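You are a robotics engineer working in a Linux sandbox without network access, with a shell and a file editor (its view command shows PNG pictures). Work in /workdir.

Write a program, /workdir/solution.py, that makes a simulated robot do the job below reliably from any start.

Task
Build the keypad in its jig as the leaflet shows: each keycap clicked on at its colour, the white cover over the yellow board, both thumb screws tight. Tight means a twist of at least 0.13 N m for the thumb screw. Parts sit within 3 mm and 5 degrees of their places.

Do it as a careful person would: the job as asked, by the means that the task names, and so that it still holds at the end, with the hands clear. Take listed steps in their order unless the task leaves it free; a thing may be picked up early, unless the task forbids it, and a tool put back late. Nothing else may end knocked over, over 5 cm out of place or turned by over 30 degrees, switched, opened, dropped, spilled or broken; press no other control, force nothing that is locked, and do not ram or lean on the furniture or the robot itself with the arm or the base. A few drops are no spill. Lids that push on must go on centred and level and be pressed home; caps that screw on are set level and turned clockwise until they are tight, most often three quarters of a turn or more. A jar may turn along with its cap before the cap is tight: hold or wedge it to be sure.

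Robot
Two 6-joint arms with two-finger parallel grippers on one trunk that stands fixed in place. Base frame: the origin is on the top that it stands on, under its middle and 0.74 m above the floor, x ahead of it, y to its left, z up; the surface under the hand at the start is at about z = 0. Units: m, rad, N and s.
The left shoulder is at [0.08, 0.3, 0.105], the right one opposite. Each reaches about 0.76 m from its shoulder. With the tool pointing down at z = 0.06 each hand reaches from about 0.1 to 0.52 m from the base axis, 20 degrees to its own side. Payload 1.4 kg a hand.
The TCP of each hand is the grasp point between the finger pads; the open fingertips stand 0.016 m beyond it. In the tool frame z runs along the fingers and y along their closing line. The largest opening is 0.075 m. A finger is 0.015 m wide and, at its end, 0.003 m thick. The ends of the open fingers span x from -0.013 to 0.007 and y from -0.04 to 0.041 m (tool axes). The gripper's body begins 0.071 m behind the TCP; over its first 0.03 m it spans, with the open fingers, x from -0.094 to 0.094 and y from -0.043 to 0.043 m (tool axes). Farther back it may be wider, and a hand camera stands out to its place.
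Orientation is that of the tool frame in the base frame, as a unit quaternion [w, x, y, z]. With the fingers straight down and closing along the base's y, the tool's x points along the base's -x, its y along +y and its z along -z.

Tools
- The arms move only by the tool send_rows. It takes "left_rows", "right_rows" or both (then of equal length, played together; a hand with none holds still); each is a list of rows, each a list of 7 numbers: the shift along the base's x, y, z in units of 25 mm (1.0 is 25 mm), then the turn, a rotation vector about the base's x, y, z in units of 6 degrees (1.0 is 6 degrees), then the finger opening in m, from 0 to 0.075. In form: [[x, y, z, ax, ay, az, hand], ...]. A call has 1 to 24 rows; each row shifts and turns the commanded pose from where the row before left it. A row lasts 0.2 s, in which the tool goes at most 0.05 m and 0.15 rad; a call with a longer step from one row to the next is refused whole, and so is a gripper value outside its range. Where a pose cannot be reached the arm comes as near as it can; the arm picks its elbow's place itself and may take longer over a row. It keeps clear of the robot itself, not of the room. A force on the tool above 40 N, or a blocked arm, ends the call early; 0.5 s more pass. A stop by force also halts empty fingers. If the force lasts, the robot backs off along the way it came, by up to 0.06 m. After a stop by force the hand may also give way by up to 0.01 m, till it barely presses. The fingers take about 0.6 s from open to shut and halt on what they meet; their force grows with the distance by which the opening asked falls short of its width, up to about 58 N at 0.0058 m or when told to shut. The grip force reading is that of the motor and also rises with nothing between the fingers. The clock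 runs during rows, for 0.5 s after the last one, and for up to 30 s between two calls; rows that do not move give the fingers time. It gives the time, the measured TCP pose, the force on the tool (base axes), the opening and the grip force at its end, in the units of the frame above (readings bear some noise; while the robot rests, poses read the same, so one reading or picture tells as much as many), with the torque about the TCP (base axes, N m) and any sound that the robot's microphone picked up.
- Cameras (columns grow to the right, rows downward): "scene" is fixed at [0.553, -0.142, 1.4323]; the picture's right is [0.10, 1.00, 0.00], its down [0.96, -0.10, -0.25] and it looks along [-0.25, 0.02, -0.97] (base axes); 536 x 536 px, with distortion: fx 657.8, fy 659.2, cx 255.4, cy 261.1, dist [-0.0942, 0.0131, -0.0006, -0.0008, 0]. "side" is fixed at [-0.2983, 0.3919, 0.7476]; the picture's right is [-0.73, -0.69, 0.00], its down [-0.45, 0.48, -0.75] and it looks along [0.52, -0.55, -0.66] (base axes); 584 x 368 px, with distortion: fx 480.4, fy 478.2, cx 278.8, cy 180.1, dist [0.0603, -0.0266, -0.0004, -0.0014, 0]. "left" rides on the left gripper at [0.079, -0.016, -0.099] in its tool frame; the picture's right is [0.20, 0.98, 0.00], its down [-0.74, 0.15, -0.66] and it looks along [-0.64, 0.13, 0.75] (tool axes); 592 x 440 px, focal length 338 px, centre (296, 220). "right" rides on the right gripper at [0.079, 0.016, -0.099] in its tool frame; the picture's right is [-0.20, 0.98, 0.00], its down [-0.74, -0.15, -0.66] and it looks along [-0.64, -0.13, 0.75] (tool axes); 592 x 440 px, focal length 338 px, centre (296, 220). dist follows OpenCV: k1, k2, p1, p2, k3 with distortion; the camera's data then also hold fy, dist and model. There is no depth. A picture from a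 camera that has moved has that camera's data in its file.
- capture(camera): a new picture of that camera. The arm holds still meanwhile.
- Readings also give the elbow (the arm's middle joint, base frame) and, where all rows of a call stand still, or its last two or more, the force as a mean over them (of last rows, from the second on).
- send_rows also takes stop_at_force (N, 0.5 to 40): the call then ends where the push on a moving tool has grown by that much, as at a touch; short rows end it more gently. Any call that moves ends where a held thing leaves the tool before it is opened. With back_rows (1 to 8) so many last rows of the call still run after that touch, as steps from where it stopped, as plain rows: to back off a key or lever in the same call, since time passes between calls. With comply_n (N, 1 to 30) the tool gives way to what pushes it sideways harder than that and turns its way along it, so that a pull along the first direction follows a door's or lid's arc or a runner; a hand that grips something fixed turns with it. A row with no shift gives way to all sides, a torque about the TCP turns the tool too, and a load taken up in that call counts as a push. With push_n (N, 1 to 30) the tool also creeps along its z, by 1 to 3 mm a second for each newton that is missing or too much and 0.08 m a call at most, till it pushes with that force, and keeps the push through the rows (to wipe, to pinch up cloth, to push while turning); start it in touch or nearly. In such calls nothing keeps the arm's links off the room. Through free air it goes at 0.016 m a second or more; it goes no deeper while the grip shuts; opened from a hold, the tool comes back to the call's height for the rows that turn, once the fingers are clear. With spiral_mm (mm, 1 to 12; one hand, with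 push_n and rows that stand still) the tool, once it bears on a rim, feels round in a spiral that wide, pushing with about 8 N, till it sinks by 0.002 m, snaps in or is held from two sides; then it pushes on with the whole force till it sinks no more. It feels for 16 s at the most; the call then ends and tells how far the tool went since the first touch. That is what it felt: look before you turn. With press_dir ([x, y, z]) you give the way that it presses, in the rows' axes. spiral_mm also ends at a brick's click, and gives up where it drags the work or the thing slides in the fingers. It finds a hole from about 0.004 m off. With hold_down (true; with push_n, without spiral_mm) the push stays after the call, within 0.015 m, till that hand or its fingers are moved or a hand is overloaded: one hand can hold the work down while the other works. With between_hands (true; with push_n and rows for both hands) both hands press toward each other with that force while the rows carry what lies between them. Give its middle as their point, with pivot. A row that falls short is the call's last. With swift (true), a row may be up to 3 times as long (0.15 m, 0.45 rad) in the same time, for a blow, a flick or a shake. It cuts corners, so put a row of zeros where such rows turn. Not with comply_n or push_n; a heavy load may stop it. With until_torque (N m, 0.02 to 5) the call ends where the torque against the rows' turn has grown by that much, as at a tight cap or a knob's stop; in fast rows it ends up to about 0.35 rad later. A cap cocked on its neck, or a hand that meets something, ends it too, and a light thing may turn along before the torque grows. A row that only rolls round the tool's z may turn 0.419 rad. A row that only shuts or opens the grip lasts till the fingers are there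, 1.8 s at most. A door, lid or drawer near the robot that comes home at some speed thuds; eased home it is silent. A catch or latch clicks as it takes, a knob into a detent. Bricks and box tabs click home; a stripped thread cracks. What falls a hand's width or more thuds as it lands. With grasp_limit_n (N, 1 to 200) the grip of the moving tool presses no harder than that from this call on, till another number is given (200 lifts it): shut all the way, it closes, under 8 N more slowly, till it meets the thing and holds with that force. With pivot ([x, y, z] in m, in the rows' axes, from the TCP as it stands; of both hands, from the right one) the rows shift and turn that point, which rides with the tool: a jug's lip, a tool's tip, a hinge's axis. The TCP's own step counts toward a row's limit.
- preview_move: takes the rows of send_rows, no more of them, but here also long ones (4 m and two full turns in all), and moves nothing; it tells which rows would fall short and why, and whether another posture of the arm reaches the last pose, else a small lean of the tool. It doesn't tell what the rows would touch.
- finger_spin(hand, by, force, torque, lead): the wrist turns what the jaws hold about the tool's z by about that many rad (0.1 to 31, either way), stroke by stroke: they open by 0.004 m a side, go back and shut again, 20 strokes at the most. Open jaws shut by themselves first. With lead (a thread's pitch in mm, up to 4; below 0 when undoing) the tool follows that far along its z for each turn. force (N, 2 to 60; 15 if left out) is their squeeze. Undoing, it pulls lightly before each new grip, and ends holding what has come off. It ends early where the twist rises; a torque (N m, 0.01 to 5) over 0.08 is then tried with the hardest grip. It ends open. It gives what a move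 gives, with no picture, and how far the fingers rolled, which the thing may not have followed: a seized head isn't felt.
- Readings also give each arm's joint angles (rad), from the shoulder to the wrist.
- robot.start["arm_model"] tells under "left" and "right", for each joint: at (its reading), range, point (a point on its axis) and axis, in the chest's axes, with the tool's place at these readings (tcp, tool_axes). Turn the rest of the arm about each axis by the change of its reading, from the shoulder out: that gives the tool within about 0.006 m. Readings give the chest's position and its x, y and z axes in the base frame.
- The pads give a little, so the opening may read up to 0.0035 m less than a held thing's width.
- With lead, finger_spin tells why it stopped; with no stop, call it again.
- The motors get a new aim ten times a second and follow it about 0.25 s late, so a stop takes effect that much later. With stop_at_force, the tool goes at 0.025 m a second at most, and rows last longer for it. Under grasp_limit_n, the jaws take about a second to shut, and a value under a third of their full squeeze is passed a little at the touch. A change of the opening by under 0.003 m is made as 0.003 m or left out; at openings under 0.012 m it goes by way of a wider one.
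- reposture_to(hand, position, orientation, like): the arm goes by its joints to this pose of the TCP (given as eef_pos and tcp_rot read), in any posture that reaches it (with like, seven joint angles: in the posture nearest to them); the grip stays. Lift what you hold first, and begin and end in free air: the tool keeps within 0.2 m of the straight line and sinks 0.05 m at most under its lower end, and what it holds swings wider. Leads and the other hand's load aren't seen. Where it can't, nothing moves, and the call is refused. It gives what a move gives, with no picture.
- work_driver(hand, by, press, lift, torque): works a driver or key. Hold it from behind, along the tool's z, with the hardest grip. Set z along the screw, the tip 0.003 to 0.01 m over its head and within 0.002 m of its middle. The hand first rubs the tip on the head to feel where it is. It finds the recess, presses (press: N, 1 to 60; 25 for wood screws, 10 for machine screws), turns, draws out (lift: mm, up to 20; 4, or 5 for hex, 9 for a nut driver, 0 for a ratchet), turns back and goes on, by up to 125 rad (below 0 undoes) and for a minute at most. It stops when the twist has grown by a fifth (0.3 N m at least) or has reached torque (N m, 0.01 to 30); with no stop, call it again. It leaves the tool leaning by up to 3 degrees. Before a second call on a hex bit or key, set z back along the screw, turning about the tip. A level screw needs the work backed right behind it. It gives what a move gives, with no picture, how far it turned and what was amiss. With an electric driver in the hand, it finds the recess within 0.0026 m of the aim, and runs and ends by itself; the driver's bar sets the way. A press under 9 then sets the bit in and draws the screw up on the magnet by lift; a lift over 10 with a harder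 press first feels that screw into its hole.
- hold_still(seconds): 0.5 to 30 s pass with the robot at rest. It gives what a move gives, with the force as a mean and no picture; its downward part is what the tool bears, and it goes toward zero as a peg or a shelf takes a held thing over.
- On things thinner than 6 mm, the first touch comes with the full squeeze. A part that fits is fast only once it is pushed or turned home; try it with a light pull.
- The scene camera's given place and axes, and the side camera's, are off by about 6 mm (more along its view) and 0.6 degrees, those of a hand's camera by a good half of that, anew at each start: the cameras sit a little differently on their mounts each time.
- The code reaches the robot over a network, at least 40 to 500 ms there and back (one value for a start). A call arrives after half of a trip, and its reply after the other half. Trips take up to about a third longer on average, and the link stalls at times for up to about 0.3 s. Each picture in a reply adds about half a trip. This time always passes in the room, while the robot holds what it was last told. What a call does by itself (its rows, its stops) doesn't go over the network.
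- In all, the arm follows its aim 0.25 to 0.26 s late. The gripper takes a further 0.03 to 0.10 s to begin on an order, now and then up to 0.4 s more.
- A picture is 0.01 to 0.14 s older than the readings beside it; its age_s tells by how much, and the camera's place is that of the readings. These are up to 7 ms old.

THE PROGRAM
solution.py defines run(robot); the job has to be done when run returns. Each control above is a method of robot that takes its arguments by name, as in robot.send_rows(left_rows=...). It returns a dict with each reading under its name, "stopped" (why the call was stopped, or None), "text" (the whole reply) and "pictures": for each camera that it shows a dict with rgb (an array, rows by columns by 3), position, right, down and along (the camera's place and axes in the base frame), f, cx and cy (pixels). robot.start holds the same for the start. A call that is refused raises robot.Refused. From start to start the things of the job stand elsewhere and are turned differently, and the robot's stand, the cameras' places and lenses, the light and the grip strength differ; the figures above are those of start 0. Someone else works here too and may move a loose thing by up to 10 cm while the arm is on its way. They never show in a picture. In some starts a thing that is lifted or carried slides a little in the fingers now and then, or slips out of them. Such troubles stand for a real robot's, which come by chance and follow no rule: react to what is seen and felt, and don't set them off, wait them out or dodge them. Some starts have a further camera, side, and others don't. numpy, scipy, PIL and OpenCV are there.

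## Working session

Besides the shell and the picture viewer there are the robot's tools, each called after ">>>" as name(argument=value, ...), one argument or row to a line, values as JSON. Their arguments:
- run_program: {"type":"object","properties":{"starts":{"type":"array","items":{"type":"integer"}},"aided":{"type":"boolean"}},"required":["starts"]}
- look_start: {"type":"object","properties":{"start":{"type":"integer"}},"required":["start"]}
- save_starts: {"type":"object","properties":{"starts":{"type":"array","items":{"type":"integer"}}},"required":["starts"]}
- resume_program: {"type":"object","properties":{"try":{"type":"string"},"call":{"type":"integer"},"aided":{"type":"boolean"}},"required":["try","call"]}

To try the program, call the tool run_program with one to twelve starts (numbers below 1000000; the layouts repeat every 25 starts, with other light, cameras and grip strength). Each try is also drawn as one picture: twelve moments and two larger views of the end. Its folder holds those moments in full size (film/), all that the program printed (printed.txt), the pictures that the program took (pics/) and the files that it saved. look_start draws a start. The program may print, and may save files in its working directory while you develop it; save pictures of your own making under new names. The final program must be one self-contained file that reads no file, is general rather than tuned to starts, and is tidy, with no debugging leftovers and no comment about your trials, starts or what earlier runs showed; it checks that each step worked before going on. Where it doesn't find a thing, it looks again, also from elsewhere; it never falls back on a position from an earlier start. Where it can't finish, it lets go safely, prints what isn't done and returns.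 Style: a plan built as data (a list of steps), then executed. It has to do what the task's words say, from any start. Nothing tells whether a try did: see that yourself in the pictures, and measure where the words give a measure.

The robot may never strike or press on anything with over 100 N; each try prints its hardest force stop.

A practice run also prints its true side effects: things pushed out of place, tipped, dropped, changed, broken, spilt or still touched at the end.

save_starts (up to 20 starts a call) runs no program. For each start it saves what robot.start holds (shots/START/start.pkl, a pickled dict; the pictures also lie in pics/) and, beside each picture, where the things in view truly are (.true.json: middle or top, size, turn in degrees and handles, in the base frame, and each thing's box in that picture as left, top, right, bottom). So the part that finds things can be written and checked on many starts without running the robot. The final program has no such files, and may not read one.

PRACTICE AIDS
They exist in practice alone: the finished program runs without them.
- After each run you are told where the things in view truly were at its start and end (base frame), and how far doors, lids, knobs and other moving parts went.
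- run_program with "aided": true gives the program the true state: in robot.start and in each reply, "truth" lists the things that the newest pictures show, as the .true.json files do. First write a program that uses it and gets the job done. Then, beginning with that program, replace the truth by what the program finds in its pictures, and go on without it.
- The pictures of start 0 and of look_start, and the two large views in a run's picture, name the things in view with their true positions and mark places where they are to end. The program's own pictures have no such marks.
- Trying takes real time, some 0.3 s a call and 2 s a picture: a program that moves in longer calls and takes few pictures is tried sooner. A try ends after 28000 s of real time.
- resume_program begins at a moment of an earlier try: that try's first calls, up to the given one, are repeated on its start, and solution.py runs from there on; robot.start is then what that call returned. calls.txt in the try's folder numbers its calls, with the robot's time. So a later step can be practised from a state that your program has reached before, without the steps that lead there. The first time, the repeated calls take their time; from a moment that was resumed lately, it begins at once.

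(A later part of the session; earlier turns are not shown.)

```bash
cd /workdir; cat src/74_planner.py
```

```text
# ---------------------------------------------------------------- planning

BULK = {n: Shape([(corners, "finger") for corners in solids], 25.0) for n, solids in LINK_SOLIDS.items()}
MAST = Shape([(corners, "finger") for corners in POLE], 99.0)
TIP, SPARE, WIDE = 0.016, 0.009, 0.016
DETOUR = 2.5
LEANS = np.radians([0, 10, -10, 20, -20, 28, -28, 36, -36])
SPINS = np.array([flat(0, 0, yaw) for yaw in np.radians(np.arange(0, 360, 15))])
SPOTS = np.mgrid[-0.2:0.5:0.03, -0.57:0.6:0.03].reshape(2, -1).T


@lru_cache(None)
def finger_points(millimetres):
    fingers = Shape(finger_solids(millimetres), 10.0)
    return np.unique(np.vstack([fingers.corners, fingers.points]), axis=0)


def holds(kind):
    """The ways to hold a thing, as (cost, the tool's pose in the thing's frame); the tool leans about its closing line."""
    places = [(0, 0)] if kind.round else product((0, np.pi), (0, 0.03, -0.03, 0.055, -0.055))
    for (yaw, along), lean in product(places, LEANS):
        tips = flat(along, 0, yaw, kind.tips + 0.005 * abs(np.sin(lean)))
        yield (lean / 0.3) ** 2 + (along / 0.045) ** 2, tips @ pose(rotation=turn((0, -lean, 0)) @ DOWN) @ pose((0, 0, -TIP))


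def above(kind, T):
    """The pose from which the tool goes down to pose T on such a thing."""
    return shifted(T, UP * max(0.025 if kind.round else 0.035, 0.048 + TIP - T[2, 3]))


def strain(joints):
    """The cost of being near the joints' limits or far round with the wrist."""
    return np.maximum(0, 1 - slack(joints) / 0.14) ** 2 * 3 + 0.05 * joints[..., 5] ** 2


class Room:
    """What one arm has to keep clear of while the other is parked."""

    def __init__(self, world, arm, other, walls):
        self.arm, self.walls = arm, ConvexHull(walls).equations
        self.things = [(thing, inverse(thing.T)) for thing in world.things if not thing.holder]
        self.robot = [(BULK[n], inverse(T)) for n, T in enumerate(other.frames(other.parked)) if n in BULK]

    def gaps(self, joints, opening, load=np.zeros((0, 3)), without=None):
        """How far the arm, with a load's points in its tool frame, is from itself, the table and each other obstacle."""
        frames = self.arm.frames(joints)
        fingers, body, load = (apply(frames[-1], p) for p in (finger_points(round(opening / MM)), BULK[6].points, load))
        hand = np.vstack([fingers, body, load])
        whole = np.vstack([hand] + [apply(frames[n], BULK[n].points) for n in (2, 3, 4)])
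        low = whole[whole[:, 2] < 0.1]

        def gap(shape, into, points):
            return shape.distance(apply(into, points)).min(initial=1.0)

        return np.array([
            min(gap(BULK[n], inverse(frames[n]), hand) + 0.025 for n in (0, 2)),
            min(3 * fingers[:, 2].min(), body[:, 2].min() - 0.004, load[:, 2].min(initial=1.0)),
            min(gap(BULK[n], inverse(frames[n]), load) for n in (0, 2)),
            -(whole[:, :2] @ self.walls[:, :2].T + self.walls[:, 2]).max(),
            MAST.distance(whole).min() - 0.005,
            min(gap(shape, into, whole[::2]) for shape, into in self.robot) - 0.03,
            *(gap(LEAFLET.shape, into, whole) - 0.008 if thing.kind is LEAFLET else gap(thing.kind.shape, into, low)
              for thing, into in self.things if thing is not without)])

    def poses(self, kind, T, hold):
        """The tool's poses in this hold on such a thing at T, with a first guess at the cost of each."""
        poses = T[..., None, :, :] @ SPINS[:None if kind.round else 1] @ hold
        raised = poses + (above(kind, poses.reshape(-1, 4, 4)[0]) - poses.reshape(-1, 4, 4)[0])
        return poses, np.maximum(*(strain(joints_for(self.arm.side, each)) for each in (poses, raised)))

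    def cost(self, thing, T, opening):
        """The cost of coming down to pose T on the thing; infinite where that can't be done."""
        poses = np.array([T, above(thing.kind, T)])
        joints = np.vstack([[self.arm.joints_at(each, 2) for each in poses], joints_for(self.arm.side, poses)])
        if slack(joints).min() < 0.035 or any(abs(joints[0] - refused).max() < 0.1 for refused in self.arm.refused):
            return np.inf
        gaps = np.minimum(*(self.gaps(each, opening, without=thing) for each in joints[:2]))
        crowding = np.maximum(0, 1 - gaps / np.r_[0.05, np.full(len(gaps) - 1, 0.01)]) ** 2
        return strain(joints).max() + 3 * crowding.sum() if gaps.min() > 0.001 else np.inf

    def stance(self, thing, T, hold):
        """The best pose of the tool in this hold on the thing at T, as (cost, pose)."""
        poses, guesses = self.poses(thing.kind, T, hold)
        best = np.inf, None
        for n in np.argsort(guesses):
            if guesses[n] > min(best[0] - 0.1, 5):
                break
            cost = self.cost(thing, poses[n], thing.kind.width + SPARE)
            best = (cost, poses[n]) if cost < best[0] else best
        return best

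    def raised(self, joints, height):
        """The joints with the tool lifted to that height, and drawn in as far as that takes."""
        posture = posture_of(self.arm.side, link_frames(self.arm.side, joints)[-1])
        for inward in np.arange(0, 0.15, 0.005):
            lifted = joints_for(self.arm.side, pose_of(self.arm.side, posture + (0, -inward, max(0, height - posture[2]), 0, 0, 0)))
            if self.arm.slack(lifted) > 0.04:
                return lifted
        return joints

    def detours(self, start, goal):
        """Lists of joint angles to pass on the way, the plainest first."""
        yield []
        for height in (0.08, 0.1, 0.125, 0.15):
            yield [self.raised(start, height), self.raised(goal, height)]
        random = np.random.default_rng(0)
        for attempt in range(120):
            ends = [self.raised(joints, height) for height in [random.uniform(0.09, 0.15)] for joints in (start, goal)]
            swing, roll = ends[0][[0, 5]] + random.uniform(-0.2, 1.2, 2) * (ends[1] - ends[0])[[0, 5]] + random.normal(0, 0.2, 2)
            postures = [(swing, random.uniform(0.2, 0.42), random.uniform(0.1, 0.15), np.pi, 0, each)
                        for each in ([roll] if attempt % 2 else [start[5], goal[5]])]
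            middle = [joints_for(self.arm.side, pose_of(self.arm.side, posture)) for posture in postures]
            if min(map(self.arm.slack, middle)) > 0.04:
                yield [ends[0], *middle, ends[1]]

    def route(self, start, goal, opening, load=np.zeros((0, 3)), without=None):
        """The joint angles to pass from start to goal, or None where there is no clear way."""
        ends = np.minimum(*(self.gaps(joints, opening, load, without) for joints in (start, goal)))
        least = np.minimum(np.r_[0.03, np.full(len(ends) - 1, 0.012)], ends - 0.001)

        def clear(a, b):
            count = int(abs(b - a) @ (0.45, 0.3, 0.3, 0.2, 0.2, 0.15) / 0.03) + 1
            shares = np.random.default_rng(0).permutation(count) + 1
            return all((self.gaps(a + (b - a) * share / count, opening, load, without) >= least).all() for share in shares)

        for detour in self.detours(start, goal):
            stops = [start, *detour, goal]
            if all(clear(a, b) for a, b in zip(stops, stops[1:])):
                return stops[1:]


def load_points(kind, grip):
    return apply(grip, kind.shape.points[::len(kind.shape.points) // (60 if kind.round else 400)])


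@dataclass
class Grasp:
    """One arm's hold on a thing at one place."""
    cost: float
    room: Room
    hold: np.ndarray
    T: np.ndarray


def grasps(ways, thing, T):
    """Those of the ways, given as (cost, room, hold), in which the thing at T can be held; the best first."""
    found = []
    for cost, room, hold in sorted(ways, key=lambda way: way[0]):
        more, stance = room.stance(thing, T, hold)
        if more < np.inf:
            found.append(Grasp(cost + more, room, hold, stance))
    return sorted(found, key=lambda grasp: grasp.cost)


def ways_of(found):
    return [(grasp.cost, grasp.room, grasp.hold) for grasp in found]


def footprints(things, rim=0.0):
    """The cells that these things cover, with a rim."""
    cells = np.zeros(CELLS.shape[:2], np.uint8)
    for thing in things:
        outline = cv2.convexHull(np.int32((apply(thing.T, thing.kind.shape.corners)[:, :2] - CELLS[0, 0])[:, ::-1] / CELL))
        cv2.fillConvexPoly(cells, outline, 1)
        cv2.polylines(cells, [outline], True, 1, 1 + int(2 * rim / CELL))
    return cells > 0


def free_spots(world, thing, table, bare):
    """Poses on the table where the thing would lie clear of everything, with the cost of what is near."""
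    free = bare & (within(table, CELLS) > 0.03) & ~footprints(other for other in world.things if other is not thing and not other.holder)
    room = cv2.distanceTransform(np.uint8(free), cv2.DIST_L2, 5) * CELL
    spots = np.array([flat(x, y) for x, y in SPOTS])[:, None] @ SPINS[:1 if thing.kind.round else None]
    spots = spots.reshape(-1, 4, 4)
    length = np.ptp(thing.kind.shape.corners[:, 0]) - thing.kind.width
    spine = np.array([(along, 0, 0, 1) for along in np.linspace(-0.5, 0.5, 9) * (length + 0.03 * (not thing.kind.round))])
    cells = np.clip(np.int32(((spots @ spine.T)[:, :2] - CELLS[0, 0, :, None]) / CELL).transpose(1, 0, 2), 0,
                    np.array(room.shape)[:, None, None] - 1)
    margin = room[cells[0], cells[1]].min(1) - thing.kind.width / 2
    return spots[margin > 0.01], 3 * np.maximum(0, 1 - margin[margin > 0.01] / 0.04) ** 2


def relays(thing, takes, gives, spots, costs):
    """Ways by a spot where one grasp ends and the next begins, as (cost, take, spot, grasp there)."""
    def guess(found):
        return np.min([grasp.cost + grasp.room.poses(thing.kind, spots, grasp.hold)[1].min(-1) for grasp in found], 0)

    takes, gives = ([grasp for n, grasp in enumerate(found) if sum(g.room is grasp.room for g in found[:n]) < 6]
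                    for found in (takes, gives))
    guesses, options = costs + guess(takes) + guess(gives), []
    for n in np.argsort(guesses)[:12]:
        if len(options) >= 3 and guesses[n] > min(option[0] for option in options) - 0.3:
            break
        puts, regrasps = (grasps(ways_of(found), thing, spots[n]) for found in (takes, gives))
        for put in puts[:2] * bool(regrasps):
            take = next(take for take in takes if take.hold is put.hold and take.room is put.room)
            options.append((costs[n] + put.cost + regrasps[0].cost, take, spots[n], put))
    return options


def plan_move(rooms, thing, goal, spots):
    """The next leg in bringing a thing to its goal, as (grasp that takes it, where it goes, grasp there)."""
    ways = [(cost, room, hold) for cost, hold in holds(thing.kind) for room in rooms]
    if thing.holder:
        takes = [Grasp(0.0, next(room for room in rooms if room.arm is thing.holder), inverse(thing.grip), None)]
    else:
        takes = grasps(ways, thing, thing.T)
    options = [(put.cost, take, goal, put) for take in takes for put in grasps(ways_of([take]), thing, goal)]

    def best(options):
        for _, take, place, put in sorted(options, key=lambda option: option[0])[:8]:
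            arm = take.room.arm
            start = arm.joints if thing.holder else arm.joints_at(above(thing.kind, take.T))
            if take.room.route(start, arm.joints_at(above(thing.kind, put.T)), thing.kind.width,
                               load_points(thing.kind, inverse(take.hold)), thing):
                return take, place, put

    leg = best(option for option in options if option[0] < DETOUR + (not thing.holder) * takes[0].cost + 2 * bool(thing.holder))
    if not leg and takes:
        gives = grasps(ways, thing, goal)
        if gives:
            options += [(cost + DETOUR, *rest) for cost, *rest in relays(thing, takes, gives, *spots())]
        leg = best(options)
    if not leg:
        raise Trouble(f"there is no way to bring the {thing.kind.name} to its place")
    return leg
```

```bash
cd /workdir; cat src/80_job.py src/90_run.py
```

```text
# ---------------------------------------------------------------- the job

SLIP = np.r_[0.001, 0.0003, 0.0003, np.radians([0.3, 1.0, 0.3])]
NARROW, LOOSE, TOUCH = 0.004, 0.034, 8
BESIDE = (0, 0.008)
PARTS = [CASE, BOARD, COVER, SCREW, SCREW] + [CAPS[colour] for colour, _, _ in KEYS]
RINGS = [(0.2, 0.15, 0.0), (0.22, 0.1, 0.25), (0.3, 0.15, 0.0)]
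PECKS = np.array([(0, 0), (0, 0), (1, 0), (-1, 0), (0, 1), (0, -1), (0, 0), (2, 0), (-2, 0), (1, 1.5), (-1, -1.5),
                  (1, -1.5), (-1, 1.5)]) * MM


@dataclass
class Site:
    """Where a part goes on its base, how far above that it sticks if it misses the way in, and the push that seats it."""
    base: Kind
    at: np.ndarray
    ledge: float = 0.0
    force: float = TOUCH
    clicks: bool = False


def lookout(arm, swing, radius=0.19, height=0.15, pitch=0.0):
    """Joint readings for looking at the table; the swing, in degrees, counts outward."""
    return joints_for(arm.side, pose_of(arm.side, (np.radians(swing) * SIDES[arm.side], radius, height, np.pi + pitch, 0, 0)))


def misfit(thing, T):
    """How far the thing's ends are from where pose T puts them: across, and up."""
    ends = [(0.0 if thing.kind.round else 0.09 * end, 0, 0) for end in ENDS]
    offsets = apply(thing.place, ends) - apply(T, ends)
    return norm(offsets[:, :2], axis=1).max(), offsets[:, 2].max()


class Job:
    def __init__(self, robot):
        self.robot = robot
        self.arms = [Arm(robot, side) for side in SIDES]
        self.overview = FixedCamera(robot, "scene", self.arms)
        self.world = World([*self.arms, self.overview])
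        self.views, self.table, self.bare, self.unsure = [], None, None, False
        self.bulk = np.vstack([apply(T, BULK[n].corners)[:, :2] for arm in self.arms
                               for n, T in enumerate(arm.frames(arm.joints)) if n in BULK] + [(-0.25, -0.3), (-0.25, 0.3)])

    def place(self, site):
        return self.world.of(site.base)[0].T @ site.at

    # ------------------------------------------------ getting about

    def room(self, arm):
        """Beyond the table's edge there may be a wall, except behind the robot and where it stood at the start."""
        return Room(self.world, arm, self.other(arm), np.vstack([self.table, self.bulk]))

    def other(self, arm):
        return self.arms[arm is self.arms[0]]

    def travel(self, arm, joints, then=()):
        """Go to these joint readings by a clear way, if the robot can also go on to the readings in then."""
        self.park(self.other(arm))
        load = [load_points(arm.held.kind, arm.held.grip), arm.held] if arm.held else []
        stops = self.room(arm).route(arm.joints, joints, max(arm.opening, arm.width), *load)
        if not stops or not arm.accepts([*stops, *then]):
            arm.refused += then
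            raise Refusal(f"the {arm.side} arm has no clear way")
        arm.away = True
        for stop in stops:
            arm.go(stop)

    def park(self, arm):
        if arm.away:
            self.travel(arm, arm.parked)
            arm.away = False

    def approach(self, arm, kind, T):
        """Go to above tool pose T."""
        self.travel(arm, arm.joints_at(above(kind, T)), [arm.joints_at(T)])

    # ------------------------------------------------ looking

    def calibrate(self):
        """Find where the hands' cameras truly sit."""
        pictures = self.robot.start["pictures"]
        self.views = [self.overview.view_of(pictures["scene"])]
        for arm in self.arms:
            arm.calibrate(pictures[arm.side])
            self.views.append(arm.view_of(pictures[arm.side]))
        return True

    def survey(self):
        """Look over the table with both hands, choose where they park, and find the jig and the leaflet."""
        world, views = self.world, self.views
        for arm in self.arms:
            arm.opening = NARROW
            arm.go(lookout(arm, np.degrees(arm.joints[0]) * SIDES[arm.side]))
        for arm in self.arms:
            for swing, radius in ((-82, 0.21), (-58, 0.19), (-30, 0.19), (0, 0.19)):
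                arm.go(lookout(arm, swing, radius))
                views.append(arm.capture())
            arm.parked = arm.joints
        for eye in (*self.arms, self.overview):
            eye.hue = table_hue(world, [view for view in views if view.eye is eye])
        self.table = Overhead(world, views, 0).table()
        for arm in self.arms:
            for swing in range(10, 60, 10):
                if self.room(arm).gaps(lookout(arm, swing), 0.03).min() < 0.012:
                    break
                arm.parked = lookout(arm, swing)
            arm.go(arm.parked)
            views.append(arm.capture())
        views.append(self.overview.capture())
        self.table = Overhead(world, views, 0).table()
        if search(world, views, [JIG], within(self.table, CELLS) > 0.02):
            raise Trouble("the jig is not to be seen")
        overhead = Overhead(world, views, 0)
        self.table = overhead.table()
        world.add(LEAFLET, overhead.leaflet(world.of(JIG)[0])[1], doubt(5, 0.2, 0.05, 1))
        return True

    def find_parts(self):
        if not self.take_stock(self.views):
            self.seek(RINGS[1:], self.views)
        self.views = []
        return True

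    def missing(self):
        return list((Counter(PARTS) - Counter(thing.kind for thing in self.world.things)).elements())

    def take_stock(self, views):
        """Find the missing parts in these views, and the free table; tells whether all parts are accounted for."""
        world, missing = self.world, self.missing()
        large = [kind for kind in missing if not kind.round] + [BLOCK] * (SCREW in missing and not world.of(BLOCK))
        for wanted in (large, [kind for kind in missing if kind.round]):
            search(world, views, wanted, within(self.table, CELLS) > 0.02)
        for board in world.of(BOARD) * (BOARD in missing):
            world.add(REST, flat(*board.T[:2, 3], heading(board.T)), doubt(1, 0.2, 0.05, 1))
        self.bare = (Overhead(world, views, 0).bare > 0.6) | footprints(world.things, 0.02)
        return not self.missing()

    def seek(self, rings=RINGS, views=()):
        """Look over the table again, from more and more places, until all loose things are accounted for."""
        world, views = self.world, list(views)
        for ring in rings:
            for arm in self.arms:
                arm.opening = 0.0 if arm.held else NARROW
                for joints in (lookout(arm, swing, *ring) for swing in (-82, -56, -28, 0, 25, 50)):
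                    if self.room(arm).gaps(joints, 0.03).min() > 0.012:
                        with suppress(Refusal):
                            self.travel(arm, joints)
                            views.append(arm.capture())
                self.park(arm)
            views.append(self.overview.capture())
            for thing in [thing for thing in world.things if thing.kind in (*PARTS, BLOCK) and not (thing.fitted or thing.holder)]:
                if evidence(world, views, thing) < 0.5:
                    world.forget(thing)
            if self.take_stock(views):
                break
        self.unsure = False

    def look(self, arm):
        """Correct the beliefs about the held thing and those near the hand by a new picture; tells which were seen."""
        world, view, seen = self.world, arm.capture(), []
        if arm.held and any(world.observe_held(view, arm.held, SLIP * more, least).score >= least
                            for more, least in ((1, 0.5), (4, 0.75), (10, 0.75))[:3 - arm.held.kind.round]):
            seen.append(arm.held)
        for thing in sorted(world.things, key=lambda thing: -thing.kind.shape.radius):
            near = norm(thing.T[:3, 3] - arm.T[:3, 3]) < 0.12 + thing.kind.shape.radius
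            plain = thing.kind not in (LEAFLET, REST) and not (thing.fitted and thing.kind in CAPS.values())
            if near and plain and not thing.holder and world.observe(view, thing).score > 0.5:
                seen.append(thing)
        return seen

    def lose(self, thing):
        self.world.forget(thing)
        self.unsure = True

    # ------------------------------------------------ handling

    def pick(self, thing, grasp):
        arm, kind, hold = grasp.room.arm, thing.kind, inverse(thing.T) @ grasp.T
        roomy = grasp.room.gaps(arm.joints_at(grasp.T), kind.width + WIDE, without=thing).min() > 0.005
        arm.opening = kind.width + (WIDE if roomy else SPARE)
        self.approach(arm, kind, grasp.T)
        for _ in range(2):
            self.world.loosen(thing, doubt(1.5, 0, 0, 0 if kind.round else 0.7))
            if thing not in self.look(arm):
                self.lose(thing)
                raise Trouble(f"the {kind.name} is not where it was")
            if norm(difference(above(kind, thing.T @ hold), arm.T)[:2]) < 0.004:
                break
            arm.move(above(kind, thing.T @ hold))
        T = thing.T @ hold
        if arm.lower(above(kind, T), T, TOUCH, 0.12) and arm.T[2, 3] > T[2, 3] + 0.003:
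            self.unsure = True
            raise Trouble(f"the fingers met something on the way to the {kind.name}")
        if norm(difference(T, arm.T)[:3]) > 0.002:
            arm.move(T)
        arm.grip(0.0)
        if not arm.grips(kind):
            arm.grip(kind.width + SPARE)
            raise Trouble(f"the fingers missed the {kind.name}")
        thing.holder, arm.held, thing.grip = arm, thing, inverse(arm.T) @ thing.T
        thing.grip[1, 3] = 0
        arm.move(above(kind, arm.T), 0.2)
        if thing not in self.look(arm) and not kind.round:
            arm.lower(arm.T, shifted(T, -0.005 * UP), TOUCH, 0.08)
            self.let_go(arm)
            raise Trouble(f"the {kind.name} is not seen in the fingers")

    def put(self, thing, site, grasp):
        """Bring the held thing down on the site, feeling for the way in until it is seated, and let go."""
        arm, kind = thing.holder, thing.kind
        spin = inverse(self.place(site)) @ grasp.T @ thing.grip
        lead_in = site.ledge + 0.003

        def over(height, aside=(0, 0)):
            T = self.place(site) @ spin @ inverse(thing.grip)
            return shifted(T, UP * height + aside[0] * np.cross(T[:3, 1], UP) + aside[1] * T[:3, 1])

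        def press(aside, force):
            if not arm.lower(over(lead_in, aside), over(-0.004 - force / 1500, aside), force, 0.03):
                arm.relax()

        self.approach(arm, kind, grasp.T)
        self.look(arm)
        arm.heard = ""
        if kind is SCREW and site.ledge:  # Its depth is all that tells that it is in, so first touch down beside the hole.
            arm.move(over(lead_in, BESIDE), 0.2)
            press(BESIDE, TOUCH)
            self.feel(thing, site, site.ledge)
        for n, aside in enumerate(PECKS):
            for _ in range(3 * bool(site.ledge)):
                arm.move(over(lead_in), 0.2)
                self.world.loosen(self.world.of(site.base)[0], doubt(0.1, 0, 0, 0.03) * (site.base is not JIG))
                self.look(arm)
                if misfit(thing, self.place(site))[0] < 0.002:
                    break
            if not site.ledge:
                arm.move(over(0.008), 0.2)
            press(aside, site.force + 8 * (site.clicks and n > 0))
            if self.seated(thing, site):
                return self.let_go(arm)
            if kind.round:
                self.feel(thing, site, 0.0015)
        arm.refused.append(arm.joints_at(grasp.T))
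        raise Trouble(f"the {kind.name} does not go home")

    def seated(self, thing, site):
        """Whether the held thing has gone home."""
        if not thing.kind.round:
            self.look(thing.holder)
        height = misfit(thing, self.place(site))[1]
        if not site.ledge and height > 0.01:
            self.unsure = True
            raise Trouble(f"something lies where the {thing.kind.name} was to be set down")
        return "snap" in thing.holder.heard if site.clicks else not site.ledge or height < site.ledge / 2.5

    def feel(self, thing, site, lowest):
        """The held thing bears on the site, between that height and the ledge: correct its grip along the line of sight."""
        arm, height = thing.holder, misfit(thing, self.place(site))[1]
        sight = apply(thing.grip, UP * thing.kind.level) - arm.mount[:3, 3]
        share = (np.clip(height, lowest, site.ledge) - height) / (arm.T[2, :3] @ sight)
        thing.grip = shifted(thing.grip, sight * np.clip(share, -0.05, 0.05))

    def let_go(self, arm):
        thing, place = arm.held, arm.held.place
        thing.holder = arm.held = None
        arm.grip(thing.kind.width + SPARE)
        self.world.relocate(thing, flat(*place[:2, 3], heading(place), place[2, 3]),
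                            doubt(1, 1, 0.3, 0.01 if thing.kind.round else 0.5))
        arm.move(above(thing.kind, arm.T), 0.2)

    def rest(self, thing, T):
        """Take it that the thing lies at the height of pose T."""
        self.world.relocate(thing, flat(*thing.T[:2, 3], heading(thing.T), T[2, 3]),
                            doubt(0.7, 0.2, 0.05, 0.01 if thing.kind.round else 0.3))

    def set_down(self, thing, place, grasp):
        self.put(thing, Site(JIG, inverse(self.world.of(JIG)[0].T) @ place), grasp)
        self.rest(thing, place)

    def fit(self, kind, site):
        """Do the next leg in bringing a loose part of this kind to its site; tells whether it is seated there."""
        world = self.world
        if self.unsure or all(thing.fitted for thing in world.of(kind)):
            self.seek()
        goal, loose = self.place(site), [thing for thing in world.of(kind) if not thing.fitted]
        if not loose:
            raise Trouble(f"no {kind.name} is to be seen")
        thing = min(loose, key=lambda thing: (not thing.holder, norm(thing.T[:3, 3] - goal[:3, 3])))
        take, place, put = plan_move([self.room(arm) for arm in self.arms], thing, goal,
                                     lambda: free_spots(world, thing, self.table, self.bare))
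        arm = take.room.arm
        if not thing.holder:
            self.pick(thing, take)
        elif place is not goal:
            self.set_down(thing, place, put)
        elif kind.round:
            self.put(thing, site, put)
            world.relocate(thing, self.place(site), doubt(1, 0.5, 0.05, 0.01))
            thing.fitted = True
        else:
            self.put(thing, site, put)
            self.look(arm)
            if max(misfit(thing, self.place(site))) < 0.0025:
                self.rest(thing, self.place(site))
                thing.fitted = True
        return thing.fitted

    def stroke_range(self, screw, T):
        """The arm, and the poses of its tool, for the longest clear clockwise stroke on the screw at T."""
        strokes = []
        for room in map(self.room, self.arms):
            poses = T @ SPINS @ next(holds(SCREW))[1]
            rolls = joints_for(room.arm.side, poses)[:, 5]
            run = []
            for n in np.argsort(rolls):
                cost = room.cost(screw, poses[n], LOOSE) if -1.3 < rolls[n] < 1.45 else np.inf
                run = (run + [(cost, poses[n])])[-11:] if cost < 6 else []
                if len(run) > 2:
                    strokes.append((np.mean([cost for cost, _ in run]) + 30 / len(run), room.arm, [T for _, T in run]))
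        if not strokes:
            raise Trouble("there is no room to turn the thumb screw")
        return min(strokes, key=lambda stroke: stroke[0])[1:]

    def tighten(self, kind, site):
        """Turn the screw at this site, stroke by stroke, until two strokes running end at the full twist."""
        goal = self.place(site)
        screw = next((thing for thing in self.world.of(kind) if thing.fitted and misfit(thing, goal)[0] < 0.01), None)
        if not screw:
            self.fit(kind, site)
            return False
        arm, poses = self.stroke_range(screw, shifted(goal, -0.0015 * UP))
        angle = min((len(poses) - 1) * 2 * np.pi / len(SPINS), 2.55)
        arm.opening = LOOSE
        self.approach(arm, kind, poses[0])
        self.look(arm)
        T = arm.centred(shifted(poses[0], (screw.T - goal)[:3, 3] * (1, 1, 0) + (self.place(site) - goal)[2, 3] * UP), angle)
        if arm.lower(above(kind, T), T, TOUCH, 0.12) and arm.T[2, 3] > T[2, 3] + 0.003:
            raise Trouble("the fingers met something on the way to the thumb screw")
        ends = ["", ""]
        while not all("twist" in end for end in ends[-2:]):
            if len(ends) * angle > 70:
                raise Trouble("the thumb screw does not get tight")
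            arm.move(T, 1.0)
            if norm(difference(T, arm.T)[:3]) > 0.002:
                arm.move(T)
            ends.append(arm.spin(angle))
            screw.turned += angle * (not ends[-1])
            if all("hold nothing" in end for end in ends[-2:]):
                self.lose(screw)
                raise Trouble("the thumb screw is not in its hole")
        arm.grip(LOOSE)
        arm.move(above(kind, arm.T))
        if screw.turned < 12:
            raise Trouble("the thumb screw binds before it is down")
        return True

    def clear(self):
        for arm in self.arms:
            self.park(arm)
        return True

    # ------------------------------------------------ when things go wrong

    def recover(self):
        """Note what has been dropped, and lift the hands out of the work."""
        for arm in self.arms:
            if arm.held and not arm.grips(arm.held.kind):
                self.lose(arm.held)
                arm.held = None
            height = arm.T[2, 3]
            if arm.away and height < 0.08:
                with suppress(Trouble, self.robot.Refused):
                    arm.go(self.room(arm).raised(arm.joints, min(height + 0.035, 0.085)), 0.2, True)

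    def give_up(self):
        """Set down what is held on the nearest free spot, and take the hands away."""
        for arm in self.arms:
            with suppress(Trouble, self.robot.Refused):
                thing = arm.held
                spots = free_spots(self.world, thing, self.table, self.bare)[0] if thing else []
                for spot in sorted(spots, key=lambda spot: norm(spot[:2, 3] - arm.T[:2, 3]))[:300]:
                    found = grasps([(0.0, self.room(arm), inverse(thing.grip))], thing, spot)
                    if found:
                        self.set_down(thing, spot, found[0])
                        break
            with suppress(Trouble, self.robot.Refused):
                self.park(arm)

    def carry_out(self, skill, arguments):
        """Work at one step until its skill finds it done; tells whether it came to that."""
        troubles = 0
        for _ in range(24):
            try:
                if skill(self, *arguments):
                    return True
            except (Trouble, self.robot.Refused) as trouble:
                print("Trouble:", trouble)
                self.recover()
                troubles += 1
                if troubles > 6:
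                    break
        return False


# Each step: what it is, the skill that does it, and the skill's arguments.
HOLES = {name: Site(COVER, flat(x, 0, 0, 0.0165), 0.0065) for name, x in (("first", -0.106), ("second", 0.106))}
PLAN = [
    ("check the cameras", Job.calibrate, ()),
    ("find the jig", Job.survey, ()),
    ("find the parts", Job.find_parts, ()),
    ("set the case into the jig", Job.fit, (CASE, Site(JIG, flat(0, 0, 0, 0.008), 0.008, 14))),
    ("set the board onto its pins", Job.fit, (BOARD, Site(CASE, flat(0, 0, 0, 0.018), 0.0055, 9))),
    *((f"click on a {colour} keycap", Job.fit, (CAPS[colour], Site(BOARD, flat(x * MM, y * MM, 0, 0.0056), 0.0048, 18, True)))
      for colour, x, y in KEYS),
    ("put on the cover", Job.fit, (COVER, Site(CASE, flat(0, 0, 0, 0.012), 0.0066, 10))),
    *((f"put in the {name} thumb screw", Job.fit, (SCREW, site)) for name, site in HOLES.items()),
    *((f"tighten the {name} thumb screw", Job.tighten, (SCREW, site)) for name, site in HOLES.items()),
    ("take the hands away", Job.clear, ()),
]


def run(robot):
    job = Job(robot)
    for n, (name, skill, arguments) in enumerate(PLAN):
        if not job.carry_out(skill, arguments):
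            job.give_up()
            print("Not done:", "; ".join(step[0] for step in PLAN[n:]))
            return
    print("The keypad is built.")
```

```bash
cd /workdir; cat dev/trace.py dev/run1.py dev/ck.py dev/lg.sh dev/debug.py; ls runs/028_start117 | head -20
```

```text
# ---- dev only: tracing of the job
def log(*a):
    with open('log.txt','a') as f: print(f'{DBG["calls"]:4d}',*a,file=f)
def _spy_get(s,k):
    def f(**kw):
        if DBG['calls']>DBG.get('cap',900): raise RuntimeError('call cap')
        try: o=getattr(s.r,k)(**kw)
        except s.Refused as e: DBG['calls']+=1; log('   REFUSED',k,e); raise
        DBG['calls']+=1; s.last=o
        if k=='capture': s.truth=o.get('truth')
        if k=='preview_move':
            if 'every row' not in o['text']: log('   preview',o['text'][:300].replace('\n',' / '))
        elif k!='capture':
            DBG['clock']=o['clock']
            extra={x:o[x] for x in o if not x.startswith(('left_','right_','chest','left joints','right joints')) and x not in('clock','text','truth','pictures','stops so far') and not x.startswith('stopped in') and o[x] is not None}
            if extra: log('   call',k,extra)
        return o
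    return f
Spy.__getattr__=_spy_get
def _wrapm(cls,name,before=None,after=None):
    f=getattr(cls,name)
    def g(self,*a,**k):
        if before: before(self,*a,**k)
        r=f(self,*a,**k)
        if after: after(self,r,*a,**k)
        return r
    g.__name__=name; setattr(cls,name,g)
SC=[]
def _oa(self,r,view,thing,*a,**k):
    if r.sought: SC.append(f'{thing.kind.name[:5]}{"*" if thing.holder else ""} {r.score:.2f}')
_wrapm(World,'observe',None,_oa); _wrapm(World,'observe_held',None,_oa)
def _true(job,thing):
    tr=job.robot.truth
    if not tr: return
    tr=tr['things'] if isinstance(tr,dict) else tr
    key={'case':'keypad case','board':'keypad board','cover':'keypad cover'}.get(thing.kind.name,thing.kind.name)
    c=[t for t in tr if key in t['name']]
    if not c: return
    t=min(c,key=lambda t:norm(np.array(t['centre'])-thing.place[:3,3]))
    y=np.radians(t['yaw']); y=y if thing.kind.round or abs(wrap(y-heading(thing.place)))<1.6 else y+np.pi
    T=flat(*t['centre'][:2],y,t['centre'][2]-t['size'][2]/2)
    return (T@flat(-0.0065,0) if thing.kind is CASE else T),t['tilt']
def _off(job):
    t=DBG.get('thing'); s=DBG.get('site'); P=job.place(s)
    return six(difference(t.place,P@flat(0,0,heading(t.place)-heading(P) if t.kind.round else 0)))
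def _la(self,r,arm,*a,**k):
    t=DBG.get('thing'); s=DBG.get('site'); x=''
    if t is not None and s is not None:
        x='off '+_off(self)
        if s.base is not JIG and self.world.of(s.base):
            a,b=_true(self,t),_true(self,self.world.of(s.base)[0])
            if a and b: x+=f' TRUE {(a[0][:3,3]-(b[0]@s.at)[:3,3])*1e3} tilt {a[1]},{b[1]}'
    elif t is not None:
        a=_true(self,t); x=fmt(t.place)+(f' TRUE {fmt(a[0])} {a[1]}' if a else '')
    log('   look',' '.join(SC),x); SC.clear()
_wrapm(Job,'look',lambda s,*a,**k:SC.clear(),_la)
def _pb(self,thing,grasp):
    DBG['thing']=thing; DBG['site']=None
    log(' pick',thing.kind.name,fmt(thing.T),grasp.room.arm.side,f'cost {grasp.cost:.1f} lean {np.degrees(np.arcsin(grasp.T[2,0])):.0f}')
def _pa(self,r,thing,grasp): log('   grip',six(difference(thing.grip,inverse(inverse(thing.T)@grasp.T))),thing.holder.width)
_wrapm(Job,'pick',_pb,_pa)
def _qb(self,thing,site,grasp):
    DBG['thing']=thing; DBG['site']=site; log(' put',thing.kind.name,fmt(self.place(site)),site.ledge,f'cost {grasp.cost:.1f} tool x {grasp.T[:3,0].round(2).tolist()}')
_wrapm(Job,'put',_qb)
_wrapm(Job,'seated',lambda s,t,site: log('   contact',_off(s),t.holder.force),lambda s,r,t,site: log('   SEATED' if r else '   MISSED',t.kind.name,site.ledge))
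_wrapm(Arm,'lower',None,lambda s,r,a,b,*x: r or log('   lowered',six(difference(s.T,b)),s.force))
def _tb(self,kind,site):
    DBG['site']=site; DBG['thing']=min(self.world.of(kind),key=lambda t:norm(t.T[:3,3]-self.place(site)[:3,3]))
_wrapm(Job,'tighten',_tb)
_wrapm(Arm,'spin',lambda s,a: log('   spin from',(s.T[:3,3]-DBG['thing'].T[:3,3])*1e3,f'{s.side} by {a:.2f} q6 {s.joints[5]:.2f}'),lambda s,r,a: log('   spin to',(s.T[:3,3]-DBG['thing'].T[:3,3])*1e3,s.width,f'q6 {s.joints[5]:.2f}'))
_wrapm(Job,'take_stock',None,lambda s,r,v: log('STOCK missing',[k.name for k in s.missing()],*[f'\n      {t.kind.name} {fmt(t.T)}' for t in s.world.things if not t.fitted]))
_wrapm(Job,'seek',lambda s,*a: DBG.update(quiet=True),lambda s,*a: DBG.update(quiet=False))
_wrapm(World,'forget',lambda s,t: DBG.get('quiet') or log('   forget',t.kind.name))
_wrapm(Room,'route',None,lambda s,r,*a,**k: (r is None or len(r)>3) and log('   route',r and len(r)))
_ge=gland_evidence
def gland_evidence(*a):
    r=_ge(*a); log('   gland',round(r,3)); return r
_rec=Job.recover
def _r(self):
    import sys; log('TROUBLE',sys.exc_info()[1]); DBG['quiet']=False; return _rec(self)
Job.recover=_r
def run(robot):
    import traceback,resource
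    job=Job(Spy(robot)); first=0
    RES=None
    SKIP=()
    if RES: job,first=load_ck(robot,*RES)
    for n,(name,skill,args) in list(enumerate(PLAN))[first:]:
        if any(s in name for s in SKIP): continue
        t0=_time.process_time(); log('STEP',name); DBG['quiet']=n<3; done=False
        try:
            done=job.carry_out(getattr(Job,skill.__name__),args)
            if not done: log('GIVE UP'); job.give_up()
        except Exception as e: log(traceback.format_exc()); print('EXC',repr(e))
        if not done: print('FAILED',name); break
        with open(f'ck{DBG["calls"]:04d}.pkl','wb') as f: _P(f).dump((job,n+1))
        log('CK',f'cpu {_time.process_time()-t0:.0f} clock {DBG.get("clock")}')
    print('calls',DBG['calls'],'cpu',int(_time.process_time()),'MB',resource.getrusage(0).ru_maxrss//1000)
import sys; sys.path.insert(0,'/workdir/dev')
from base import *
import pickle as _pk
class Dummy:
    class Refused(Exception): pass
class _U(_pk.Unpickler):
    def persistent_load(s,p):
        if p=='robot': return Dummy()
        if p[:2]=='C:': return globals()[p[2:]]
        return {k.name:k for k in list(globals().values())+list(CAPS.values()) if isinstance(k,Kind)}[p[2:]]
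    def find_class(s,m,n):
        return globals()[n] if n in globals() and m not in('numpy','builtins') and not m.startswith('numpy') else super().find_class(m,n)
def ck(run,n=-1):
    fs=sorted(glob.glob(f'/workdir/runs/{run}/ck*.pkl')); f=fs[n] if abs(n)<30 else [x for x in fs if int(x[-8:-4])==n][0]
    return _U(open(f,'rb')).load()[0]
def picfiles(run):
    calls=[int(l.split()[0]) for l in open(f'/workdir/runs/{run}/calls.txt') if 'capture' in l and l.split()[0].isdigit()]
    fs=[f for f in sorted(glob.glob(f'/workdir/runs/{run}/pics/*.png'),key=lambda f:int(os.path.basename(f).split('_')[0])) if not os.path.basename(f).startswith('000')]
    return dict(zip(calls,fs))
#!/bin/bash
# usage: lg.sh RUNDIR from to  -> log lines between those call numbers, shortened
awk -v a=$2 -v b=$3 '$1+0>=a && $1+0<=b && $1 ~ /^[0-9]+$/' /workdir/runs/$1/log.txt | sed -E "s/stopped in row ([0-9]+) \((left|right) hand\): /r\1 /; s/the force on the tool changed by as much as was asked; the commanded pose now lies on the row's line, as far along as the tool got/FORCE/; s/call send_rows //; s/ +/ /g" | cut -c1-${4:-230}
# ---- dev only
import pickle as _pk, time as _time, os as _os
np.set_printoptions(precision=1,suppress=True,linewidth=200)
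DBG=dict(n=0,calls=0)
def fmt(T): return f'[{T[0,3]*1e3:.1f} {T[1,3]*1e3:.1f} {T[2,3]*1e3:.1f} yaw {np.degrees(heading(T)):.1f} tilt {np.degrees(tilt(T)):.1f}]'
def six(d): return f'{d[:3]*1e3}{np.degrees(d[3:])}'
def dbg_draw(view,shape,T,others,label):
    if not hasattr(view,'dbg'):
        view.dbg=cv2.resize((255*(view.rgb/255)**0.8).astype(np.uint8)[:,:,::-1],None,fx=2,fy=2,interpolation=cv2.INTER_CUBIC); view.lines=0
    o=Outline(view,shape,T,others,most=1500)
    if len(o.points):
        at,n,off,al=o.search(T,2)
        for p,f,a in zip(at,off,al):
            q=(p+0.5)*2-0.5; cv2.circle(view.dbg,(int(q[0]*16),int(q[1]*16)),14,(0,255,0) if a>0 and abs(f)<1 else (255,0,255),-1,cv2.LINE_AA,4)
    view.lines+=1; cv2.putText(view.dbg,label,(5,26*view.lines),0,0.8,(0,0,255),2)
    _os.makedirs('dbg',exist_ok=True); cv2.imwrite(f'dbg/{getattr(view,"n",0):03d}.jpg',view.dbg)
_match=World.match
def _m(self,view,thing,T,cov):
    f=_match(self,view,thing,T,cov)
    if not DBG.get('quiet'): dbg_draw(view,thing.kind.shape,f.T,self.scene(view,thing),f'{getattr(view,"n",0)} {thing.kind.name} {f.score:.2f} {f.count}')
    return f
World.match=_m
for _c in (Arm,FixedCamera):
    def _wrap(f):
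        def g(self):
            v=f(self); v.n=DBG['calls']; return v
        return g
    _c.capture=_wrap(_c.capture)
class Spy:
    def __init__(s,r): s.r=r; s.start=r.start; s.Refused=r.Refused; s.truth=r.start.get('truth')
    def __getattr__(s,k):
        def f(**kw):
            o=getattr(s.r,k)(**kw); DBG['calls']+=1; s.truth=o.get('truth',s.truth); s.last=o
            if k!='capture':
                extra={x:o[x] for x in o if not x.startswith(('left_','right_','chest','left joints','right joints')) and x not in('clock','text','truth','pictures','stops so far') and not x.startswith('stopped in') and o[x] is not None}
                if extra: print('   call',DBG['calls'],k,extra)
            return o
        return f
import io as _io
class _P(_pk.Pickler):
    def persistent_id(s,o):
        if isinstance(o,Spy): return 'robot'
        if isinstance(o,Kind): return 'K:'+o.name
        if isinstance(o,type) and globals().get(o.__name__) is o and o.__module__==__name__: return 'C:'+o.__name__
class _U(_pk.Unpickler):
    def persistent_load(s,p):
        if p=='robot': return s.robot
        if p[:2]=='C:': return globals()[p[2:]]
        return {k.name:k for k in list(globals().values())+list(CAPS.values()) if isinstance(k,Kind)}[p[2:]]
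def save_ck(obj):
    with open(f'ck{DBG["calls"]:04d}.pkl','wb') as f: _P(f).dump(obj)
    print('CK',DBG['calls'])
def load_ck(robot,run,call):
    import glob
    u=_U(open(glob.glob(f'/workdir/runs/{run}*/ck{call:04d}.pkl')[0],'rb')); u.robot=Spy(robot); DBG['calls']=call
    return u.load()
REC=[]
_play=Arm.play
def _p(self,poses,still=1,**o):
    q0,a0=self.joints,self.aim; r=_play(self,poses,still,**o)
    REC.append(dict(side=self.side,q0=q0,a0=a0,q=self.joints,aim=self.aim,F=self.force,M=np.array(self.reply[self.side+'_wrist_torque']),o=o,n=len(poses),call=DBG['calls'],want=getattr(self,'_want',None))); self._want=None
    with open('rec.pkl','wb') as f: _pk.dump(REC,f)
    return r
Arm.play=_p
_cmd=Arm.line
def _c2(self,a,j,*r,**k): self._want=j; return _cmd(self,a,j,*r,**k)
Arm.line=_c2
calls.txt
ck0000.pkl
ck0023.pkl
ck0046.pkl
ck0064.pkl
ck0080.pkl
ck0096.pkl
ck0113.pkl
ck0142.pkl
ck0161.pkl
ck0186.pkl
ck0248.pkl
ck0270.pkl
ck0291.pkl
ck0310.pkl
ck0335.pkl
dbg
film
film.png
log.txt
```

```bash
cd /workdir; grep -n -i -E "trouble|moved|screw" runs/028_start117/log.txt | cut -c1-170 | head -40; echo; grep -n -i -E "trouble|moved" runs/028_start121/log.txt | cut -c1-170 | head -20
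```

```text
11:      screw block [340.6 -178.5 -0.0 yaw 89.0 tilt 0.0] 
17:      thumb screw [187.9 -33.0 -0.0 yaw -0.0 tilt 0.0] 
24:      thumb screw [338.1 -202.1 4.0 yaw 89.0 tilt 0.0] 
92:  99    look jig 0.52 screw 0.85 thumb 0.98 thumb 0.86 green 1.00 [284.9 -77.7 0.0 yaw 0.0 tilt 0.0] TRUE [291.0 -80.0 0.0 yaw 49.0 tilt 0.0] 0
94: 104    look green* 1.00 jig 0.48 screw 0.82 thumb 0.96 orang 1.00 [285.1 -78.7 44.5 yaw -0.0 tilt 0.3] TRUE [291.0 -81.0 45.0 yaw 49.0 tilt 0.0] 0
139: 168    look screw 0.90 thumb 0.95 blue  0.96 [303.8 -266.1 -0.0 yaw 0.0 tilt 0.0] TRUE [308.0 -266.0 0.0 yaw 149.0 tilt 0.0] 0
141: 173    look blue * 1.00 screw 0.87 thumb 0.96 [304.5 -265.5 40.1 yaw 0.2 tilt 0.4] TRUE [308.0 -266.0 41.0 yaw 149.0 tilt 0.0] 0
154: 189    look screw 1.00 thumb 0.00 black 1.00 black 1.00 orang 0.00 [203.5 -142.7 0.0 yaw 0.0 tilt 0.0] TRUE [282.0 -138.0 0.0 yaw 37.0 tilt 0.0] 0
156: 189 TROUBLE the orange keycap is not where it was
160:      screw block [340.3 -177.4 0.0 yaw 88.8 tilt 0.0] 
165:      thumb screw [339.2 -200.1 3.9 yaw 89.0 tilt 0.0] 
168:      thumb screw [154.4 -27.5 -0.0 yaw -0.0 tilt 0.0]
170: 233    look jig 0.79 screw 0.86 thumb 0.95 orang 1.00 [277.2 -136.6 -0.0 yaw 0.0 tilt 0.0] TRUE [282.0 -138.0 0.0 yaw 37.0 tilt 0.0] 0
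172: 237    look orang* 1.00 jig 0.77 screw 0.92 thumb 0.97 [277.4 -134.6 42.1 yaw 0.2 tilt 0.2] TRUE [283.0 -136.0 42.0 yaw 37.0 tilt 0.0] 0
243: 335 STEP put in the first thumb screw
244: 335  pick thumb screw [154.2 -25.3 -0.1 yaw -0.0 tilt 0.0] left cost 0.0 lean -0
246: 340    forget thumb screw
247: 340 TROUBLE the thumb screw is not where it was
251:      screw block [340.3 -177.2 0.1 yaw 88.7 tilt 0.0] 
252:      thumb screw [338.9 -199.5 3.9 yaw 89.0 tilt 0.0] 
254:      thumb screw [155.1 -25.8 -0.0 yaw -0.0 tilt 0.0]
255: 379  pick thumb screw [155.1 -25.8 -0.0 yaw -0.0 tilt 0.0] left cost 0.0 lean -0
257: 382    forget thumb screw
258: 382 TROUBLE the thumb screw is not where it was
262:      screw block [340.4 -177.2 0.1 yaw 88.7 tilt 0.0] 
263:      thumb screw [338.9 -199.4 3.9 yaw 89.0 tilt 0.0] 
265:      thumb screw [154.7 -26.4 -0.0 yaw -0.0 tilt 0.0]
266: 421  pick thumb screw [154.7 -26.4 -0.0 yaw -0.0 tilt 0.0] left cost 0.0 lean 0
268: 424    forget thumb screw
269: 424 TROUBLE the thumb screw is not where it was
273:      screw block [340.4 -177.2 0.1 yaw 88.7 tilt 0.0] 
274:      thumb screw [339.0 -199.4 3.9 yaw 89.0 tilt 0.0] 
276:      thumb screw [155.0 -26.5 -0.0 yaw -0.0 tilt 0.0]
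277: 463  pick thumb screw [155.0 -26.5 -0.0 yaw -0.0 tilt 0.0] left cost 0.0 lean -0
279: 466    forget thumb screw
280: 466 TROUBLE the thumb screw is not where it was
284:      screw block [340.4 -177.2 0.1 yaw 88.7 tilt 0.0] 
285:      thumb screw [339.0 -199.4 3.9 yaw 89.0 tilt 0.0] 
287:      thumb screw [154.8 -26.6 -0.0 yaw -0.0 tilt 0.0]
288: 505  pick thumb screw [154.8 -26.6 -0.0 yaw -0.0 tilt 0.0] left cost 0.0 lean 0

140: 181 TROUBLE the blue keycap is not where it was
177: 280 TROUBLE no blue keycap is to be seen
214: 376 TROUBLE no blue keycap is to be seen
251: 472 TROUBLE no blue keycap is to be seen
288: 568 TROUBLE no blue keycap is to be seen
325: 664 TROUBLE no blue keycap is to be seen
362: 760 TROUBLE no blue keycap is to be seen
```

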